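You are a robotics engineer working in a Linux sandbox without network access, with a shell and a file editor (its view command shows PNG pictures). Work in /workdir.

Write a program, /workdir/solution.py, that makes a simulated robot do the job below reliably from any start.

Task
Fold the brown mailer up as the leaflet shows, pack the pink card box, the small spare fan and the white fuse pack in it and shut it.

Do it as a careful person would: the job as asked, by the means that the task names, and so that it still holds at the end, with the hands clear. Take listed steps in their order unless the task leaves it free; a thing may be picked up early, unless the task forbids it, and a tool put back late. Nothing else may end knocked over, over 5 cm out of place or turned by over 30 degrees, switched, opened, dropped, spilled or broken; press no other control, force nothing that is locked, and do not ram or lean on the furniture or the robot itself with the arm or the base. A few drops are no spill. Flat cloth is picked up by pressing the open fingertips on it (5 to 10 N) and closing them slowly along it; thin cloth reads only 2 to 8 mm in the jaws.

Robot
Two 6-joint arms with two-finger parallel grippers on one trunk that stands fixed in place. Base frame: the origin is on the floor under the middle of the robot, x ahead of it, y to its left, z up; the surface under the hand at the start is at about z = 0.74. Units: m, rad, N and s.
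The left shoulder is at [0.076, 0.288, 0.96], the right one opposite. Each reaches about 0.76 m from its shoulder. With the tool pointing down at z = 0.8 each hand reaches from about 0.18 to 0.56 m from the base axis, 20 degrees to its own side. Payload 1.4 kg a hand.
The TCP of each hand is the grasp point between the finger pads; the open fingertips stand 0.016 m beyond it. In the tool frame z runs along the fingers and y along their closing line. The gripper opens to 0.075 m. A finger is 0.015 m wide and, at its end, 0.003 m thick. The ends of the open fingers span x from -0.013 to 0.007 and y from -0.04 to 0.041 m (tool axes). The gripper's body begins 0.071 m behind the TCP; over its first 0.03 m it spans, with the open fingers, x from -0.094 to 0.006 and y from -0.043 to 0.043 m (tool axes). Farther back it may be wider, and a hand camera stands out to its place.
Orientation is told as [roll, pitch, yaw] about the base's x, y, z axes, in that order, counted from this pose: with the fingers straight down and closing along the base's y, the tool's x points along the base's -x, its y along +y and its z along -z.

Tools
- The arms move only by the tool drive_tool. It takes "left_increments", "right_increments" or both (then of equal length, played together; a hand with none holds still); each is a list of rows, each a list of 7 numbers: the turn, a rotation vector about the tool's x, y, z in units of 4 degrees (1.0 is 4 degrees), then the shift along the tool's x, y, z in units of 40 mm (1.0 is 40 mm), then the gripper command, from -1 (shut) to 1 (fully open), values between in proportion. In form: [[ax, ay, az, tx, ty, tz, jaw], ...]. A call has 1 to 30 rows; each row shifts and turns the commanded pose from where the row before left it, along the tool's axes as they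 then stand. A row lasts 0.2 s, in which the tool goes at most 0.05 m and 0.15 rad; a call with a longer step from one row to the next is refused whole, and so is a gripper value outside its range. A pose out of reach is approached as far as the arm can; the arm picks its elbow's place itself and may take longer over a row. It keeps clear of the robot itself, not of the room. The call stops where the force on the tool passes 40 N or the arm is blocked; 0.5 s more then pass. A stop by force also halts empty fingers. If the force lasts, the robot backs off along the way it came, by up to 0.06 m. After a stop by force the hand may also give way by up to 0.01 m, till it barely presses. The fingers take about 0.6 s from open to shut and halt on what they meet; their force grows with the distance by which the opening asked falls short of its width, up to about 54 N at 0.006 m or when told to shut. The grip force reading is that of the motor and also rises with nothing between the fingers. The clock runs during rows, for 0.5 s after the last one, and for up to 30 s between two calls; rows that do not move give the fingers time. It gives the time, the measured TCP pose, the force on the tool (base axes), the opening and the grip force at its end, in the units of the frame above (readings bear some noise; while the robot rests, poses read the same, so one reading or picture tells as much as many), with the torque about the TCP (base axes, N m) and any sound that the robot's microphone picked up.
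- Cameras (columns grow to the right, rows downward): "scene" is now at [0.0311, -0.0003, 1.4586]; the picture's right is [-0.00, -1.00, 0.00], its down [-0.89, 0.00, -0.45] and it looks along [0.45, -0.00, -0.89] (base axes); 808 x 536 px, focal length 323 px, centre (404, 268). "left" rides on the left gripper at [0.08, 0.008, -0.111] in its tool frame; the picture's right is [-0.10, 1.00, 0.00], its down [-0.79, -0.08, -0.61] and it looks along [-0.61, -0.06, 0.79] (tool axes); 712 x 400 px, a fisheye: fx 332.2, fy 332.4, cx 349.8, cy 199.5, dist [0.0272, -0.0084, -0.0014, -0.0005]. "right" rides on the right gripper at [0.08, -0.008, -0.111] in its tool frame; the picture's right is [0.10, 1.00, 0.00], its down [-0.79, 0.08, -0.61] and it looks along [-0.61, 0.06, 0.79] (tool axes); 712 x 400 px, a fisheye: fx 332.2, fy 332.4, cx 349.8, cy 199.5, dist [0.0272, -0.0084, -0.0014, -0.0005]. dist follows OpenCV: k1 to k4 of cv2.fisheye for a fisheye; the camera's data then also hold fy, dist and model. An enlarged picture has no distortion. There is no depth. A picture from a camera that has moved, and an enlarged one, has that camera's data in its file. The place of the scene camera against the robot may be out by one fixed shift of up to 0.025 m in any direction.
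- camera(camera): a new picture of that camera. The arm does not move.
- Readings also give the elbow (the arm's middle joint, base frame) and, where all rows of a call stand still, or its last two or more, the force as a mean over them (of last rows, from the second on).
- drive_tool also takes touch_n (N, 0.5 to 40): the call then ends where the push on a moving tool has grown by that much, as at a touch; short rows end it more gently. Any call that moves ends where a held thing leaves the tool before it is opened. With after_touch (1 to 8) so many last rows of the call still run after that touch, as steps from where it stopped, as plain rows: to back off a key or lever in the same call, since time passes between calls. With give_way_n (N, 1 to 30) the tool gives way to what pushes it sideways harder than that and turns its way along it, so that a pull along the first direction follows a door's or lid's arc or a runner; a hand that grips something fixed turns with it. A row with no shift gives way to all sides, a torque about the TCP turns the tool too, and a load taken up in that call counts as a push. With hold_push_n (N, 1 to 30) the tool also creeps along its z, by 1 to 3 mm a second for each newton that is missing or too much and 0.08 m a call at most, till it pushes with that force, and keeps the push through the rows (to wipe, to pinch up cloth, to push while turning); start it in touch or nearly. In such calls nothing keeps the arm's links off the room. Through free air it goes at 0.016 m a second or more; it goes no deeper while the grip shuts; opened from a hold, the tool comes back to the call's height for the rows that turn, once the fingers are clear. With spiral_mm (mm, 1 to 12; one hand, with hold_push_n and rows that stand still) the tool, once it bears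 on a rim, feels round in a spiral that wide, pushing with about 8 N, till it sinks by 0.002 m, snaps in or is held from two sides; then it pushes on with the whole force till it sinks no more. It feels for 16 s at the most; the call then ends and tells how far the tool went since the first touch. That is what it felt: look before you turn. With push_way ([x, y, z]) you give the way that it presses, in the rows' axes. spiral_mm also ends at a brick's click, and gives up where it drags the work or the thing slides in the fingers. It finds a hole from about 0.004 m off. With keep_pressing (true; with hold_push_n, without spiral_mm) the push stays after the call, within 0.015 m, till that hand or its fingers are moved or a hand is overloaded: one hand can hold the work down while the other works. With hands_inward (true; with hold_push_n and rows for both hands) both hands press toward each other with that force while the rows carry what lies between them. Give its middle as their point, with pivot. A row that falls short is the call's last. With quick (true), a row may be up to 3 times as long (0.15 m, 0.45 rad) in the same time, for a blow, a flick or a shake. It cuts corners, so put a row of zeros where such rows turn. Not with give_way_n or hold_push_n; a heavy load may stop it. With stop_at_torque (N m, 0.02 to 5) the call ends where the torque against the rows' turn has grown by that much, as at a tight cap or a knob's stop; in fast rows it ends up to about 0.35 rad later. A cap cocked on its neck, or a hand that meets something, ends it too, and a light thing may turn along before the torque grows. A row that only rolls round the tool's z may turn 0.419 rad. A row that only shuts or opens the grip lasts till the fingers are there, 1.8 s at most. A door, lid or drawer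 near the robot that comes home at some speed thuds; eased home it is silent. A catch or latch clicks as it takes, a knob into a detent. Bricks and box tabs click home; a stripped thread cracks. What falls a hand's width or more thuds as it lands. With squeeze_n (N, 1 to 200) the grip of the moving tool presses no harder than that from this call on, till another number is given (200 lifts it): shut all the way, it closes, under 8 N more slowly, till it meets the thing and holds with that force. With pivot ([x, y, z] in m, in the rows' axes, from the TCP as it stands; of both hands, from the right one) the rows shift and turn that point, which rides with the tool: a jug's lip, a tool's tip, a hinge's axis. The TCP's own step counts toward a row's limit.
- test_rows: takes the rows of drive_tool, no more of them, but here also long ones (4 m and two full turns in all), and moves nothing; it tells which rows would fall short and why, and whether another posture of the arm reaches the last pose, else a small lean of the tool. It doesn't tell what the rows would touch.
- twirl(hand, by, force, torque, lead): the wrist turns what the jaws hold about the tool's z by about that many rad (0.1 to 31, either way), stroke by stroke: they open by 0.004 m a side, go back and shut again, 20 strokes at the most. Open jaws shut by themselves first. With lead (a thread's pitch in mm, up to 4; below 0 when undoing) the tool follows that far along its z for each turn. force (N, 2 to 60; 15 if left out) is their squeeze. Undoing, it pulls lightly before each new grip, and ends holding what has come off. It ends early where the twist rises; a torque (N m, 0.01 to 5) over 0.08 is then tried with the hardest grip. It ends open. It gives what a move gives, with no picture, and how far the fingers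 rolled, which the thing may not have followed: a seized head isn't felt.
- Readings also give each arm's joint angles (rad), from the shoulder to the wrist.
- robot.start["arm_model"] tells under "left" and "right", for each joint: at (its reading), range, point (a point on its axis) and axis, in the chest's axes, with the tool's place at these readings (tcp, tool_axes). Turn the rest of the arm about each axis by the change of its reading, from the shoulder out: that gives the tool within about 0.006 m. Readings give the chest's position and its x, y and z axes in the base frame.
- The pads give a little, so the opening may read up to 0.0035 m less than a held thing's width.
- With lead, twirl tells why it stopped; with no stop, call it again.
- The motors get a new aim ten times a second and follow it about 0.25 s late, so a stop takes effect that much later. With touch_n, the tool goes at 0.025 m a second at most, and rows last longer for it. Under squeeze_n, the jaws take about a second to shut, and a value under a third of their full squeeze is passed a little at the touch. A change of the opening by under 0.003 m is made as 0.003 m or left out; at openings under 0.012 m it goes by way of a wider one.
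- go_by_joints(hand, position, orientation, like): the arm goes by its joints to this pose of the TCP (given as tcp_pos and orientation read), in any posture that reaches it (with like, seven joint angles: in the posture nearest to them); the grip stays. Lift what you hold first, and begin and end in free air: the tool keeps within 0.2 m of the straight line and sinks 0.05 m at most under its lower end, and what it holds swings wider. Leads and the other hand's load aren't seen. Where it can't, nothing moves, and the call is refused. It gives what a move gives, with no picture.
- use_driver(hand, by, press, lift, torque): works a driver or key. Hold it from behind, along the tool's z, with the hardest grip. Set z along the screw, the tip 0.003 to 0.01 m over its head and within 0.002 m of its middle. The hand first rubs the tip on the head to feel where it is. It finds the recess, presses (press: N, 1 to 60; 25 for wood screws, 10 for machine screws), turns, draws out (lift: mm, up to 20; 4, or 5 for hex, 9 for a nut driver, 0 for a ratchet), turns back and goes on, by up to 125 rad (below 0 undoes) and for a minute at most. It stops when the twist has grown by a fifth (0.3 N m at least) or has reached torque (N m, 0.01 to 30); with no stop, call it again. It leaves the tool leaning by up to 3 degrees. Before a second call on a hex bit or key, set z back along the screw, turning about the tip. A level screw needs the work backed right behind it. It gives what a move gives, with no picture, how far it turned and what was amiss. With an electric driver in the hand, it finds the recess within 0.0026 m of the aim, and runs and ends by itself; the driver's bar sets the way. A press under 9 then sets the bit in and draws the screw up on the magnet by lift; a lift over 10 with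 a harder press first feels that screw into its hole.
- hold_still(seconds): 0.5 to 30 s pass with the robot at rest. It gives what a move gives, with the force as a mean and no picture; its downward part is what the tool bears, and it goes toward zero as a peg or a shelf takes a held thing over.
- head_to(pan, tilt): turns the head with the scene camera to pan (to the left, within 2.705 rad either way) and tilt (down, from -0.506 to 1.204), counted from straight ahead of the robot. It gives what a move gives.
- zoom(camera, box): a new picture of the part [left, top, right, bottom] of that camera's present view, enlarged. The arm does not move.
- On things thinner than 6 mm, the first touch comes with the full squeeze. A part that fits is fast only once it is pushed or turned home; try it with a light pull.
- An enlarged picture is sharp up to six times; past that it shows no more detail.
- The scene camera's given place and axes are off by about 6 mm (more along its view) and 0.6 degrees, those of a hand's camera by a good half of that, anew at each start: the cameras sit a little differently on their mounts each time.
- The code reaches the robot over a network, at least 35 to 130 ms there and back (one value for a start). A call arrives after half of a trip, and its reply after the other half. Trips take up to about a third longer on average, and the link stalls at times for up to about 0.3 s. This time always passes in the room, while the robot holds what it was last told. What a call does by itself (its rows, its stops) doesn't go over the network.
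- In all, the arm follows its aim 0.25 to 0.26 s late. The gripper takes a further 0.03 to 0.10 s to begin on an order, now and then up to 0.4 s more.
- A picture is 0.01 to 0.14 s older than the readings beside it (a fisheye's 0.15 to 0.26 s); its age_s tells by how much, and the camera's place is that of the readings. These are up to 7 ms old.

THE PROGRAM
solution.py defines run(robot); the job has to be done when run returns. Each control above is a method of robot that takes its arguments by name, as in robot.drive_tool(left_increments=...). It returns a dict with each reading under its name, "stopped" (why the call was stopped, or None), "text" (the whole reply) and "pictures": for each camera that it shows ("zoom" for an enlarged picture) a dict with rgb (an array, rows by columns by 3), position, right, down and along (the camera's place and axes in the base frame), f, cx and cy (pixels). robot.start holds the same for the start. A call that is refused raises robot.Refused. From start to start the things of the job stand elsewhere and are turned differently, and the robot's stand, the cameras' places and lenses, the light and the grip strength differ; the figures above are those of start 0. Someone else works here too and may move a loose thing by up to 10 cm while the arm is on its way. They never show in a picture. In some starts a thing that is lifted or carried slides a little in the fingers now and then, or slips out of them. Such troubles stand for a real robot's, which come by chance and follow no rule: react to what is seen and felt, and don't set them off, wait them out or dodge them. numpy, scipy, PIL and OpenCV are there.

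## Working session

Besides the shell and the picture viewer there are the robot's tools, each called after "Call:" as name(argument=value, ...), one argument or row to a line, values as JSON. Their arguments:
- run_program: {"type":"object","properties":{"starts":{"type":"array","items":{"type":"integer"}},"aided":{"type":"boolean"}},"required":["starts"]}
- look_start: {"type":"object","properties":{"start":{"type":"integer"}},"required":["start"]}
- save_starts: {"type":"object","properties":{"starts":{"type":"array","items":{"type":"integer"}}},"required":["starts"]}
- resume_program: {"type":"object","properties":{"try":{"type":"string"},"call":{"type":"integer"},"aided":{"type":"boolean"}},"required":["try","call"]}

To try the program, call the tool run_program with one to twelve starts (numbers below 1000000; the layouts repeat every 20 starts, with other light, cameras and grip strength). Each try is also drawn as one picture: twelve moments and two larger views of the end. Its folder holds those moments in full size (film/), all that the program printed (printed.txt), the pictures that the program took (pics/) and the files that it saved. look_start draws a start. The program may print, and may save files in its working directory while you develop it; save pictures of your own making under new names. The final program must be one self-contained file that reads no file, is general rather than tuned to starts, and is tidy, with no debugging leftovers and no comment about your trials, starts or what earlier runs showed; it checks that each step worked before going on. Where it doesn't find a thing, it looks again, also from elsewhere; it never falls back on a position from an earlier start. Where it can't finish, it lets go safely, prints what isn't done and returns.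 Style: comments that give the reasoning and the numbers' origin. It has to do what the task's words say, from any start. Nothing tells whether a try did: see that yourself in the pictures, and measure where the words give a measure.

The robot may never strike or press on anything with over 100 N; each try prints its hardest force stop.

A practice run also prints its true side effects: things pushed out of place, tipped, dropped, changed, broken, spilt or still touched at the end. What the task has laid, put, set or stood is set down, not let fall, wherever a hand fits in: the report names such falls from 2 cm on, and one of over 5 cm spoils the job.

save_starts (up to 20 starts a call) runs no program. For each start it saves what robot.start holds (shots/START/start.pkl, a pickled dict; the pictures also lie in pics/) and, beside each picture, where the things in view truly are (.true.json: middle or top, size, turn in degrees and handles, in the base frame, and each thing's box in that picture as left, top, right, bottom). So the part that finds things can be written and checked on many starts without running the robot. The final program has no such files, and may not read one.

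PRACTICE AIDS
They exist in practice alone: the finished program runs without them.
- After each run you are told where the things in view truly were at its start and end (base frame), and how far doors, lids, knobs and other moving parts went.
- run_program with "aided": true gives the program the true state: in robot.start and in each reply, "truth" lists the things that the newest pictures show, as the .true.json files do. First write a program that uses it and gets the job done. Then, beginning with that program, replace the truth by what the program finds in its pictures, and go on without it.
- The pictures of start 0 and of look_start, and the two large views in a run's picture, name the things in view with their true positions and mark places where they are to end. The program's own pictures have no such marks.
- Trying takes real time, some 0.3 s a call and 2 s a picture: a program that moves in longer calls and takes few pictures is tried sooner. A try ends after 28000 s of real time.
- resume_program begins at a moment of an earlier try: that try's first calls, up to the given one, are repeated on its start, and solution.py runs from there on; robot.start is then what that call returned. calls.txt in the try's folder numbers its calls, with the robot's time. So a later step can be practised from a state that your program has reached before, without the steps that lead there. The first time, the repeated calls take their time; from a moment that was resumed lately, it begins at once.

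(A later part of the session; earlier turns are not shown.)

```bash
cd /workdir && cat src/p3_see.py
```

```text
# ------------------------------------------------------------------------------------------ seeing

CELL = 3.0
MAP = np.stack(np.meshgrid(np.arange(-60, 1000, CELL), np.arange(-750, 750, CELL), TABLE, indexing='ij'), -1)[:, :, 0]


def told_camera(picture):
    R = Rotation.from_matrix(np.c_[picture['right'], picture['down'], picture['along']]).as_matrix()
    return Frame(1000*np.array(picture['position']), R)


class View:
    """A picture with its camera.

    'warm', (R - B)/(R + B), hardly changes with light or shade: it is about -0.32 on the blue table,
    0.21 on the card and near 0 on whatever is grey or white. 'tone' is the same but goes to 0 on black.
    """

    def __init__(self, picture, camera):
        self.camera, self.dist = camera, picture.get('dist')
        self.focal = vec(picture['f'], picture.get('fy', picture['f']))
        self.centre = vec(picture['cx'], picture['cy']) - 0.5*(self.dist is None)
        R, G, B = cv2.split(cv2.GaussianBlur(picture['rgb'].astype('f4'), (0, 0), 0.8))
        self.rgb = picture['rgb']  #D
        self.size = vec(*R.shape[::-1])
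        self.warm, green = (R - B)/(R + B + 10), (2*G - R - B)/(R + 2*G + B + 20)
        light = np.median((R + B)[self.warm < -0.24]) if (self.warm < -0.24).any() else 180
        self.tone = (R - B)/(np.maximum(R + B, 0.8*light) + 10)
        self.blue = (self.warm < -0.17) & (R + B > 0.3*light)
        self.card = (self.warm > 0.11) & (green > -0.04) & (R + B > 30)
        self.colours = dict(pink=(green < -0.05) & (self.warm > 0) & (R + B > 0.7*light),
                            white=(abs(self.warm) < 0.09) & (abs(green) < 0.035) & (R + B > 1.4*light),
                            black=(R + B < 0.55*light) & (abs(self.tone) < 0.08))

    def project(self, points, camera=None):
        p = (camera or self.camera).local(points)
        if self.dist is None:
            return self.centre + self.focal*p[..., :2]/np.maximum(p[..., 2:], 1)
        r = np.hypot(p[..., 0], p[..., 1]) + 1e-9
        t = np.arctan2(r, p[..., 2])
        bent = t*np.polyval([*self.dist[::-1], 1], np.minimum(t, 1.3)**2)
        return self.centre + self.focal*p[..., :2]*(bent/r)[..., None]

    def sample(self, image, uv):
        uv = uv.astype('f4')
        return cv2.remap(image.astype('f4'), uv[..., 0], uv[..., 1], cv2.INTER_LINEAR)

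    def from_above(self, image, height=0):
        """The image laid onto a level plane at that height over the table, on the grid MAP."""
        return self.sample(image, self.project(MAP + height*UP))

    def silhouette(self, solids):
        mask = np.zeros(self.warm.shape, 'u1')
        for plate, frame in solids:
            uv = self.project(frame.point(plate.corners)).clip(-4000, 4000)
            cv2.fillConvexPoly(mask, cv2.convexHull(np.round(16*uv).astype('i4')), 1, shift=4)
        return mask


def edge_points(solids):
    return np.vstack([frame.point(plate.points) for plate, frame in solids])


def fit_outline(view, image, least, place, x, spread, reaches):
    """Least squares on the places where a model's outline meets the blue table.

    place(x) gives the solids and the camera; x is drawn toward its first value within spread. The
    image is above 'least' on the model. Each pass looks 'reach' pixels across the outline. Returns x,
    its information matrix, and which of the outline's points in the picture were found.
    """
    first = x = vec(*x)
    spread = vec(*spread)
    for reach_px in reaches:
        solids, camera = place(x)
        points, eye = edge_points(solids), camera.origin

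        def hidden(at):
            return np.any([plate.hit(frame, eye, at) for plate, frame in solids], 0)

        # A point of an edge is on the outline if a ray just beside it misses every plate.
        side = np.cross(np.vstack([plate.ways @ frame.R.T for plate, frame in solids]), points - eye)
        side /= np.linalg.norm(side, axis=1)[:, None] + 1e-9
        side[hidden(points + 2*side)] *= -1
        uv = view.project(points, camera)
        use = ~hidden(points + 2*side) & ~hidden(points + 0.3*side) & ((uv > 4) & (uv < view.size - 5)).all(1)
        if use.sum() < 8:
            return first, np.diag(spread**-2), np.zeros(1, bool)
        points, side, uv = points[use], side[use], uv[use]
        along = view.project(points + 1e-3*np.cross(points - eye, side), camera) - uv
        across = along[:, ::-1]*(1, -1)/np.linalg.norm(along, axis=1)[:, None]
        across *= np.sign((across*(view.project(points + side, camera) - uv)).sum(1))[:, None]
        steps = np.arange(-reach_px - 3, reach_px + 3.1, 0.5)
        line = view.sample(image, uv[:, None] + across[:, None]*steps[:, None])
        inside, outside, drop = line[:, :-10], line[:, 10:], line[:, 3:-7] - line[:, 7:-3]
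        good = (inside > least) & (outside < -0.17) & (inside - outside > 0.14) & (drop > 0.05)
        i, k = np.arange(len(uv)), 1 + np.argmax((drop*good/(1 + 0.5*(steps[5:-5]/reach_px)**2))[:, 1:-1], 1)
        good, a, b, c = good[i, k], drop[i, k - 1], drop[i, k], drop[i, k + 1]
        found = steps[k + 5] + 0.5*np.clip(0.5*(a - c)/np.minimum(a - 2*b + c, -1e-6), -1, 1)
        J = np.zeros((len(uv), len(x)))
        for j, h in enumerate(np.diag(1e-3*spread)):
            moved, moved_camera = place(x + h)
            J[:, j] = ((view.project(edge_points(moved)[use], moved_camera) - uv)*across).sum(1)/h[j]
        step = np.zeros(len(x))
        for scale in np.geomspace(reach_px, max(reach_px/4, 1.2), 8):
            # Points that disagree by more than the scale lose their weight.
            weight = good/(1 + ((found - J @ step)/scale)**2)**2/scale**2
            information = J.T @ (J*weight[:, None]) + np.diag(spread**-2)
            step = np.linalg.solve(information, J.T @ (weight*found) + (first - x)/spread**2)
        x = x + step
    return x, information, good & (abs(found - J @ step) < 1.5)


def fit_camera(view, state, spread):
    """Where the camera truly stood, from the outline of the mailer; spread is (mm, rad)."""
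    solids = mailer_solids(state)
    x, information, found = fit_outline(view, view.warm, 0.08, lambda x: (solids, view.camera.nudged(x)),
                                        np.zeros(6), np.repeat(spread, 3), (24, 14, 8, 4, 3))
    return view.camera.nudged(x), information, found


def fit_mailer(view, state, spread):
    """The state that fits best, varying only what spread names, and how well each value is now known."""
    def full(x):
        return {**state, **dict(zip(spread, x))}

    x, information, found = fit_outline(view, view.warm, 0.08, lambda x: (mailer_solids(full(x)), view.camera),
                                        [state.get(k, 0) for k in spread], spread.values(), (40, 22, 12, 7, 4, 3))
    return full(x), dict(zip(spread, np.diag(np.linalg.inv(information))**0.5)), found


def misfit(view, state):
    """The area (mm²) where the table shows though the mailer should be there, or card though it should not."""
    box = on_table(state['x'], state['y'], state['yaw'])
    pixel = view.camera.local(box.origin)[2]/view.focal[0]
    mask = view.silhouette(mailer_solids(state))
    outside = cv2.distanceTransform(1 - mask, cv2.DIST_L2, 3)*pixel
    inside = cv2.distanceTransform(mask, cv2.DIST_L2, 3)*pixel
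    # The floor and the leaflet's drawings are brownish too, so stray card counts only beside the blue table.
    near_blue = cv2.distanceTransform((~view.blue).astype('u1'), cv2.DIST_L2, 3)*pixel < 12
    wrong = view.blue & (inside > 3) | view.card & near_blue & (outside > 3) & (outside < 80)
    return cv2.morphologyEx(wrong.astype('u1'), cv2.MORPH_OPEN, np.ones((3, 3), 'u1')).sum()*pixel**2


def stencil(polygons):
    """Convex polygons (x, y about the origin) drawn on MAP's grid, with the origin in the middle."""
    n = int(max(abs(p).max() for p in polygons)/CELL) + 6
    image = np.zeros((2*n + 1, 2*n + 1), 'u1')
    for p in polygons:
        cv2.fillConvexPoly(image, cv2.convexHull(np.round(16*(n + p[:, ::-1]/CELL)).astype('i4')), 1, shift=4)
    return image.astype('f4')


def summed(image, kernel):
    return cv2.filter2D(image, -1, kernel, borderType=cv2.BORDER_CONSTANT)


def best_match(score, yaws, near=None, within=np.inf):
    """The pose (x, y, yaw) at which the map score(yaw) is highest, and its value there."""
    too_far = 0 if near is None else 1e6*(np.linalg.norm(MAP[..., :2] - near[:2], axis=2) > within)
    best = (None, -np.inf)
    for yaw in yaws:
        total = score(yaw) - too_far
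        i = np.unravel_index(np.argmax(total), total.shape)
        if total[i] > best[1]:
            best = (vec(*MAP[i][:2], yaw), total[i])
    return best


def search_mailer(view, state, turned, within):
    """A rough pose near the given one, by matching the shadow that the mailer would throw from the camera."""
    image, eye, at = view.from_above(view.card*1. - view.blue), view.camera.origin, vec(state['x'], state['y'])

    def score(yaw):
        rays = [frame.point(plate.corners) - eye for plate, frame in mailer_solids({**state, 'yaw': yaw})]
        kernel = stencil([(eye + r*(TABLE - eye[2])/r[:, 2:])[:, :2] - at for r in rays])
        return summed(image, kernel)/kernel.sum()

    (x, y, yaw), share = best_match(score, state['yaw'] + np.arange(-turned, turned + 1, 4), at, within)
    return {**state, 'x': x, 'y': y, 'yaw': wrap(yaw)}, share


def search_item(view, item, near=None, within=np.inf):
    """A rough pose of a thing on the table, or None: a patch of its colour and size with blue or card round it."""
    own, ground = view.from_above(view.colours[item.colour], 12), view.from_above(view.blue | view.card, 12)

    def score(yaw):
        inner, outer = (stencil([rectangle(*np.add(item.size, d)) @ rz(yaw)[:2, :2].T]) for d in (-4, 30))
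        rim = outer - cv2.erode(outer, np.ones((5, 5), 'u1'))
        # Labels and the fan's hub cover up to half of the top, so that much of the colour is enough.
        return np.minimum.reduce([np.minimum(summed(own, inner)/inner.sum()*4, 1),
                                  1 - summed(ground, inner)/inner.sum(), summed(ground, rim)/rim.sum()*1.2]) \
            + 0.2*summed(own - ground, inner)/inner.sum()

    pose, value = best_match(score, range(0, 180, 10), near, within)
    say('   search', item.colour, pose, round(value, 2))  #D
    return pose if value > 0.75 else None


def fit_item(view, item, pose):
    """Its exact pose from its outline, or None if too little of that is found."""
    pose, _, found = fit_outline(view, view.tone, -0.1, lambda x: ([item.solid(x)], view.camera),
                                 pose, (10, 10, 12), (20, 12, 7, 4, 3))
    say('   fit', item.colour, pose, round(found.mean(), 2))  #D
    return pose if found.mean() > 0.4 else None


def find_furniture(view):
    """x of the table's near edge, and of the nearest part of the leaflet that stands on it."""
    x, middle = MAP[:, 0, 0], abs(MAP[0, :, 1]) < 420
    blue = (view.from_above(view.blue) > 0.5).astype('u1')
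    blue = cv2.morphologyEx(blue, cv2.MORPH_OPEN, np.ones((5, 3), 'u1'))[:, middle]
    if blue.any(0).mean() < 0.3:
        raise Trouble('the table is not in sight')
    # The blank may cover the edge over a stretch, so the edge is where the blue begins soonest.
    begins = x[blue.argmax(0)[blue.any(0)]] - CELL/2
    edge = np.median(begins[begins < np.percentile(begins, 15) + 10])
    paper = (view.from_above(view.colours['white'])[:, middle] > 0.5).astype('u1')
    paper = cv2.morphologyEx(paper, cv2.MORPH_CLOSE, np.ones((5, 5), 'u1'))
    _, _, stats, _ = cv2.connectedComponentsWithStats(paper)
    feet = [x[top] for _, top, width, _, _ in stats[1:] if width*CELL > 150 and x[top] > edge + 250]
    return edge, min(feet, default=x[-1])
```

```bash
cd /workdir && cat src/p4_motion.py src/p5_cell.py
```

```text
# ------------------------------------------------------------------------------------------ moving

FRICTION_LAG = vec(5, 15, 10, 10, 9, 8)*1e-3  # how far (rad) each joint stays behind its command
STIFFNESS = vec(80, 80, 80, 10, 10, 10)  # N m per rad, from pressing on the table
BACKLASH = 0.0034  # the first joint has this much play (rad) that its reading does not show


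def tip_offset(finger, gap):
    """From the TCP to one fingertip (1 or -1, along the tool's y) or to the point between the tips (0)."""
    return vec(0, finger*(max(gap, 0)/2 + 1.5), 16)


class Arm:
    """Turns paths of the true fingertips, with the force that they are to exert, into rows for drive_tool."""

    def __init__(self, hand, start):
        self.hand, self.gap, self.push = hand, 75., np.zeros(3)
        # From the calibration: each joint's offset and sag under load, and how the camera sits off its given place.
        self.offset, self.sag, self.camera_error = np.zeros((3, 6))
        self.read(start)
        self.mount = Frame(*self.measured).inverted().times(told_camera(start['pictures'][hand]))
        self.restart()

    def read(self, reply):
        R = Rotation.from_euler('xyz', reply[self.hand + '_orientation']).as_matrix() @ DOWN
        self.measured = (1000*np.array(reply[self.hand + '_tcp_pos']), R)
        self.opening = 1000*reply[self.hand + '_opening']
        self.force = -np.array(reply[self.hand + '_force'])

    def restart(self, stopped=True):
        """Plan on from where the arm is. After a stop the robot's command is the measured pose."""
        if stopped:
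            self.sent, self.push = self.measured, np.zeros(3)
        self.goal = self.actual()
        self.q = inverse(self.hand, *self.goal)
        self.lag = inverse(self.hand, *self.sent) - inverse(self.hand, *self.measured)

    def joint_error(self, q):
        return self.offset + self.sag*weight_load(self.hand, q)

    def joints(self, measured=None):
        """The joint readings for a measured pose, less the play of the first joint."""
        q = inverse(self.hand, *(measured or self.measured))
        q[0] -= BACKLASH*np.clip((inverse(self.hand, *self.sent)[0] - q[0])/FRICTION_LAG[0], -1, 1)
        return q

    def actual(self, q=None):
        q = self.joints() if q is None else q
        return forward(self.hand, q + self.joint_error(q))

    def camera(self, q):
        return Frame(*self.actual(q)).times(self.mount.nudged(self.camera_error))

    def tip(self, finger=0):
        p, R = self.actual()
        return p + R @ tip_offset(finger, self.opening)

    def spheres(self, step=None):
        p, R, gap = (*self.goal, self.gap) if step is None else step[:3]
        return arm_spheres(self.hand, inverse(self.hand, p, R), gap)

    def shortfall(self, way):
        """The force along a direction that would make up for what the tips lag behind their goal."""
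        p, R = self.goal
        tip = p + R @ tip_offset(0, self.gap)
        _, _, P, A = chain(self.hand, inverse(self.hand, p, R))
        levers = np.cross(A, tip - P) @ way
        return 1000*(tip - self.tip()) @ way/(levers**2/STIFFNESS).sum()

    def plan(self, ways, frame):
        """A path of (TCP, axes, gap, force, finger), one entry for each row, through the waypoints.

        A waypoint may give: p (the tip's place) or by (its shift), R, gap (below 0 grips), F (the force
        to exert), f (which fingertip is meant), frame, step (mm a row) or n (rows), and joints (go
        there by the joints instead of straight). What it does not give stays as it is.
        """
        path, (p, R), gap, force, finger = [], self.goal, self.gap, self.push, 0
        for way in ways:
            at, finger = way.get('frame', frame), way.get('f', finger)
            tip = p + R @ tip_offset(finger, gap)
            to = at.point(way['p']) if 'p' in way else tip + at.R @ way.get('by', (0, 0, 0))
            to_R, to_gap = at.R @ way['R'] if 'R' in way else R, way.get('gap', gap)
            to_force = at.R @ way['F'] if 'F' in way else force
            if way.get('joints'):
                q = inverse(self.hand, p, R)
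                change = inverse(self.hand, to - to_R @ tip_offset(finger, to_gap), to_R) - q
                # No row then shifts by over 36 mm or turns by over 0.12 rad, well within the robot's limits.
                n = int(max(abs(change) @ (600, 600, 520, 290, 200, 90)/45, abs(change).sum()/0.2)) + 1
                while True:
                    poses = [forward(self.hand, q + change*k/n) for k in range(n + 1)]
                    if all(np.linalg.norm(a[0] - b[0]) < 36 and np.linalg.norm(rotvec(a[1].T @ b[1])) < 0.11
                           for a, b in zip(poses, poses[1:])):
                        break
                    n += 1 + n//5
                path += [(*pose, to_gap, to_force, finger) for pose in poses[1:]]
            else:
                spin = rotvec(R.T @ to_R)
                n = way.get('n', max(np.linalg.norm(to - tip)/way.get('step', 20), np.linalg.norm(spin)/0.09, 1))
                # The soft wrist turns by about 0.025 rad for each newton, so forces are built up in steps too.
                n = int(np.ceil(max(n, np.linalg.norm(to_force - force)/2.5) - 1e-6))
                for k in np.arange(1, n + 1)/n:
                    Rk, gap_k = R @ turn(spin*k), gap + (to_gap - gap)*k if finger else to_gap
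                    path.append((tip + (to - tip)*k - Rk @ tip_offset(finger, gap_k), Rk, gap_k,
                                 force + (to_force - force)*k, finger))
            p, R, gap, force = path[-1][:4]
        return path

    def rows(self, path):
        """Each command leads the wanted joint angles by their friction lag and by their give under the force."""
        rows = []
        for p, R, gap, force, finger in path:
            q = inverse(self.hand, p, R)
            _, _, P, A = chain(self.hand, q)
            give = np.cross(A, p + R @ tip_offset(finger, gap) - P) @ force/1000/STIFFNESS
            self.lag = np.clip(self.lag + 2*(q + give - self.q), -FRICTION_LAG, FRICTION_LAG)
            self.q = q + give
            (p0, R0), (p1, R1) = self.sent, forward(self.hand, q - self.joint_error(q) + self.lag + give)
            spin, shift = rotvec(R0.T @ R1), R0.T @ (p1 - p0)
            # A row beyond 50 mm or 0.15 rad would be refused; the next row makes up for what is cut off.
            cut = max(1, np.linalg.norm(shift)/49, np.linalg.norm(spin)/0.148)
            rows.append([*np.degrees(spin/cut)/4, *shift/cut/40, np.clip(gap/37.5 - 1, -1, 1)])
            self.sent = (p0 + R0 @ shift/cut, R0 @ turn(spin/cut))
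            self.goal, self.gap, self.push = (p, R), gap, force
        return np.array(rows).tolist()


def other_hand(hand):
    return 'left' if hand == 'right' else 'right'


def parked(hand):
    """Beside the table and out of the scene camera's view of it."""
    return dict(p=(215, 470*SIDE[hand], 950), R=DOWN, frame=WORLD)


class Body:
    """Both arms, and what they have to keep clear of."""

    def __init__(self, robot):
        self.robot, self.sounds = robot, []
        self.arms = {hand: Arm(hand, robot.start) for hand in SIDE}
        self.mailer, self.items = None, things_to_pack()
        self.edge, self.leaflet = 170, 670  # the worst case, until they are seen
        self.carried = None

    def obstacles(self):
        furniture = [STAND, block(self.edge, 1200, TABLE - 40, TABLE + 5), block(self.leaflet, 1200, TABLE, 1100)]
        things = [item.solid() for item in self.items if item.pose is not None]
        return furniture + things + (mailer_solids(self.mailer) if self.mailer else [])

    def note(self, reply):
        for arm in self.arms.values():
            arm.read(reply)
        self.sounds += re.findall(r'heard: (.*)', reply['text'])
        return reply

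    def wait(self, seconds):
        self.note(self.robot.hold_still(seconds=seconds))

    def move(self, frame, options=None, **ways):
        """Takes one hand or both through their waypoints (see Arm.plan); options go to drive_tool."""
        paths = {hand: self.arms[hand].plan(way, frame) for hand, way in ways.items()}
        count = max(map(len, paths.values()))
        for hand, path in paths.items():
            path += [path[-1]]*(count - len(path))
            if min(margin(inverse(hand, *step[:2])) for step in path) < 0.03:
                raise Trouble(f'a place is beyond the reach of the {hand} arm')
        self.check(paths)  #D
        done = 0
        while done < count:
            reply = self.drive({hand: path[done:done + 30] for hand, path in paths.items()}, options)
            if 'out of reach' in reply['text']:
                # The robot has changed its command by an unknown amount; a move by the joints sets it anew.
                for hand in paths:
                    self.note(self.robot.go_by_joints(hand=hand, position=reply[hand + '_tcp_pos'],
                                                      orientation=reply[hand + '_orientation']))
                    self.arms[hand].restart()
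                raise Trouble('an arm came too near the robot itself')
            if not reply['stopped']:
                done += 30
                continue
            for hand in paths:
                self.arms[hand].restart()
            if 'left the tool' not in reply['stopped'] or self.carried:
                raise Trouble(reply['stopped'].split(';')[0])
            # Card that bends in the jaws can pass for lost. The force is built up again and the move goes on;
            # a true loss shows at the next look.
            done += int(re.search(r'row (\d+)', reply['stopped'])[1]) - 1
            self.drive({hand: [(p, R, gap, force*k, finger) for k in np.linspace(0, 1, 7)]
                        for hand, path in paths.items() for p, R, gap, force, finger in [path[max(done - 1, 0)]]})

    def drive(self, paths, options=None):
        rows = {hand + '_increments': self.arms[hand].rows(path) for hand, path in paths.items()}
        return self.note(self.robot.drive_tool(**rows, **(options or {})))

    def route(self, hand, frame, goal, enough=25):
        """Waypoints to a goal through free air: the simplest of many routes that keeps clear, or else the clearest."""
        arm, solids, other = self.arms[hand], self.obstacles(), self.arms[other_hand(hand)].spheres()
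        goal = {'gap': arm.gap, 'frame': frame, **goal, 'F': (0, 0, 0), 'joints': True}
        (p, R0), (q, R1, *_) = arm.goal, arm.plan([dict(goal, joints=False, n=1)], frame)[-1]

        def room(step):
            spare = margin(inverse(hand, *step[:2])) - 0.035
            return clearance(arm.spheres(step), solids, other) if spare > 0 else -1000

        def via(tcp, R):
            return dict(goal, p=tcp + R @ tip_offset(0, 0), R=R, f=0, frame=WORLD)

        def routes():
            yield []
            aside = vec(-30, 70*SIDE[hand], 40)
            for d0, d1 in [(60*UP, 60*UP), (-60*R0[:, 2], -60*R1[:, 2]), (aside, aside), (130*UP, 130*UP)]:
                yield from ([via(q + d1, R1)], [via(p + d0, R0)], [via(p + d0, R0), via(q + d1, R1)])
            yield [dict(goal, **parked(hand))]
            for d0, d1 in np.random.default_rng(0).normal((-20, 40*SIDE[hand], 60), 55, (25, 2, 3)):
                yield from ([via(p + d0, R0), via(q + d1, R1)], [via(p + d0, R0), dict(goal, **parked(hand))])

        # Next to the start and the goal a route cannot be clearer than they are themselves.
        enough = min(enough, room((p, R0, arm.gap)) - 2, room((q, R1, goal['gap'])) - 2)
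        best = (-np.inf, None)
        for vias in routes():
            if all(reach(hand, way['p'], way['R']) > 0.05 for way in vias):
                least = np.inf
                for step in arm.plan(vias + [goal], frame):
                    least = min(least, room(step))
                    if least <= best[0]:
                        break
                best = max(best, (least, vias), key=lambda route: route[0])
                if best[0] >= enough:
                    break
        if best[0] < min(enough, 12): say('   CLOSE', hand, round(best[0]), round(enough), len(best[1]))  #D
        if best[0] < min(enough - 6, 3) or enough < -500:
            raise Trouble(f'the {hand} arm finds no free way')
        return best[1] + [goal]

    def travel(self, hand, frame, goal):
        self.move(frame, **{hand: self.route(hand, frame, goal)})

    def park(self, *hands):
        for hand in hands or SIDE:
            p, R = self.arms[hand].goal
            if np.linalg.norm(p + R @ tip_offset(0, 0) - parked(hand)['p']) > 15:
                self.travel(hand, WORLD, parked(hand))


# ------------------------------------------------------------------------- looking and calibrating

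class Cell(Body):
    """The robot together with what it has seen."""

    def __init__(self, robot):
        super().__init__(robot)
        self.scene, self.scene_error = None, np.zeros(6)

    @property
    def box(self):
        return on_table(self.mailer['x'], self.mailer['y'], self.mailer['yaw'])

    def expect(self, box=None, **angles):
        """Notes where the last move should have left the mailer and its creases."""
        self.mailer.update(angles)
        if box is not None:
            self.mailer.update(zip(('x', 'y', 'yaw'), flat_pose(box)))

    def overview(self):
        picture = self.robot.camera(camera='scene')['pictures']['scene']
        self.scene = View(picture, told_camera(picture).nudged(self.scene_error))
        return self.scene

    def close_up(self, point, radius):
        """An enlarged part of the scene camera's picture. The head stays still, so one correction holds for all."""
        size, middle = self.scene.size, self.scene.project(point)
        half = size/size[1]*self.scene.focal[0]*radius/self.scene.camera.local(point)[2]
        middle = np.clip(middle, half, size - half)
        box = [int(v) for v in (*(middle - half), *(middle + half))]
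        picture = self.robot.zoom(camera='scene', box=box)['pictures']['zoom']
        return View(picture, told_camera(picture).nudged(self.scene_error))

    def mailer_view(self, around=25):
        uv = self.scene.project(edge_points(mailer_solids(self.mailer)))
        ray = vec(*((uv.min(0) + uv.max(0))/2 - self.scene.centre)/self.scene.focal, 1)
        depth = self.scene.camera.local(self.box.origin)[2]
        half = (np.ptp(uv, axis=0)/2*self.scene.size[1]/self.scene.size).max()*depth/self.scene.focal[0]
        return self.close_up(self.scene.camera.point(ray*depth), half + around)

    def hand_view(self, hand):
        """A picture of a hand's camera, and the joint angles that go with it."""
        self.wait(0.5)  # this camera's pictures are up to 0.26 s old
        arm, picture = self.arms[hand], self.robot.camera(camera=hand)['pictures'][hand]
        tool = told_camera(picture).times(arm.mount.inverted())
        q = arm.joints((tool.origin, tool.R))
        return View(picture, arm.camera(q)), q

    def survey(self):
        """Finds the table, the leaflet and the flat blank; if the blank is hidden, with the arms elsewhere."""
        for shift in (0, 130, -90):
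            for hand, s in SIDE.items():
                self.travel(hand, WORLD, dict(parked(hand), p=parked(hand)['p'] + vec(abs(shift), -s*shift, 0)))
            view = self.overview()
            self.edge, self.leaflet = find_furniture(view)
            state, share = search_mailer(view, dict(x=self.edge + 180, y=0, yaw=0), 180, 400)
            if share > 0.6:
                self.mailer = state
                self.mailer = fit_mailer(self.mailer_view(), state, dict(x=15, y=15, yaw=5))[0]
                return self.park()
        raise Trouble('the flat mailer was not found')

    def look(self, *guesses, **spread):
        """Finds the mailer again. spread names the creases to measure too; guesses are other states it may be in.

        Returns how well (standard deviation) each value was seen.
        """
        spread = {'x': 8, 'y': 8, 'yaw': 4, **spread}

        def best_fit(view, states):
            fits = [fit_mailer(view, state, spread) for state in states]
            return min(((misfit(view, fit[0]) + 60*i, *fit) for i, fit in enumerate(fits)), key=lambda fit: fit[0])

        states = [{**self.mailer, **guess} for guess in ({}, *guesses)]
        wrong, state, sure, found = best_fit(self.mailer_view(), states)
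        self.seen(wrong, state, sure, found)  #D
        if wrong > 1200 or found.sum() < 25:
            # It may have slipped, or somebody may have moved it.
            view = self.overview()
            for _ in range(2):
                states = [search_mailer(view, state, 60, 220)[0] for state in states]
            self.mailer = states[0]
            wrong, state, sure, found = best_fit(self.mailer_view(), states)
            self.seen(wrong, state, sure, found)  #D
        if wrong > 4000 or found.sum() < 25:
            raise Trouble('the mailer does not look as it should')
        self.mailer = state
        return sure

    def viewpoints(self, hand, count=12):
        """Poses from which the hand's camera sees the blank, with joint angles as unlike each other as can be."""
        rng, s, found = np.random.default_rng(1), SIDE[hand], []
        solids, other = self.obstacles(), self.arms[other_hand(hand)].spheres()
        outline = self.box.point([(u, v, 0) for u in (-1, 1) for u, v in (
            (220*u, -46), (220*u, 46), (133*u, -97), (133*u, 97), (132*u, 175), (60*u, 265), (60*u, -115))])
        for _ in range(4000):
            tip = rng.uniform((280, s*80 - 250, 810), (560, s*80 + 250, 920))
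            R = leaning(*rng.uniform((-180, 0), (180, 60)))
            R = R @ rz(rng.uniform(-180, 180))
            q = inverse(hand, tip - 16*R[:, 2], R)
            if margin(q) > 0.15:
                # The hand fills the lower middle of the picture.
                x, y, z = self.arms[hand].camera(q).local(outline).T
                seen = (z > 0) & (abs(x) < 1.4*z) & (y > -0.6*z) & (y < np.where(abs(x) > 0.6*z, 0.6, 0.1)*z)
                if seen.sum() >= 6 and clearance(arm_spheres(hand, q, 75), solids, other) > 45:
                    found.append((q, dict(p=tip, R=R, gap=75)))
        if len(found) < count:
            raise Trouble(f'the {hand} hand cannot see the blank')
        Q, chosen = np.array([q for q, _ in found])*(1.5, 2, 1.5, 1, 1, 0.7), [0]
        while len(chosen) < count:
            chosen.append(np.linalg.norm(Q[:, None] - Q[chosen], axis=2).min(1).argmax())
        tour = [min(chosen, key=lambda i: Q[i, 5])]
        while len(tour) < count:
            tour.append(min(set(chosen) - set(tour), key=lambda i: np.linalg.norm(Q[i] - Q[tour[-1]])))
        return [found[i][1] for i in tour]

    def calibrate(self):
        """Each hand looks at the flat blank from many poses, and its outline tells where the camera truly was.

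        One fit then gives the errors of both arms and the blank's true place, and that in turn the scene
        camera's error.
        """
        sights = []
        for hand in SIDE:
            for goal in self.viewpoints(hand):
                self.travel(hand, WORLD, goal)
                view, q = self.hand_view(hand)
                state = search_mailer(view, self.mailer, 12, 70)[0]
                camera, information, found = fit_camera(view, state, (15, 0.06))
                say('   sight', hand, found.sum(), round(found.mean(), 2))  #D
                if found.sum() > 70:
                    # Play and friction scatter the hand by another 0.7 mm and 3 mrad from pose to pose.
                    covariance = np.linalg.inv(information) + np.diag(np.repeat((0.7, 0.003), 3)**2)
                    sights.append((hand, q, camera, on_table(state['x'], state['y'], state['yaw']),
                                   np.linalg.cholesky(np.linalg.inv(covariance)).T))
            self.park(hand)
        before = self.box
        self.look()
        if np.linalg.norm(self.box.origin - before.origin) > 4:
            raise Trouble('the blank was moved during the calibration')
        if min(sum(sight[0] == hand for sight in sights) for hand in SIDE) < 7:
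            raise Trouble('too few pictures show the blank')
        # The usual sizes of: offsets (rad), sags (rad), the camera's shift (mm) and turn (rad), the blank's error.
        usual = np.r_[np.tile(np.repeat((0.025, 0.01, 2.5, 0.004), (6, 6, 3, 3)), 2), 20, 20, 2]

        def apply(x):
            x = x*usual
            for arm, errors in zip(self.arms.values(), x[:36].reshape(2, 3, 6)):
                arm.offset, arm.sag, arm.camera_error = errors
            return on_table(*flat_pose(before) + x[36:])

        def residuals(x):
            to_blank = apply(x).inverted()
            return np.concatenate([x] + [weight @ camera.nudge_to(blank.times(to_blank).times(self.arms[hand].camera(q)))
                                         for hand, q, camera, blank, weight in sights])

        fit = least_squares(residuals, least_squares(residuals, np.zeros(39)).x, loss='soft_l1', f_scale=2)
        self.expect(apply(fit.x))
        self.calibrated(sights, fit, usual)  #D
        for arm in self.arms.values():
            arm.restart(stopped=False)
        view = self.mailer_view()
        told = view.camera.nudged(-self.scene_error)
        view.camera = self.box.times(before.inverted()).times(view.camera)
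        self.scene_error = told.nudge_to(fit_camera(view, self.mailer, (15, 0.01))[0])
        self.edge, self.leaflet = find_furniture(self.overview())
```

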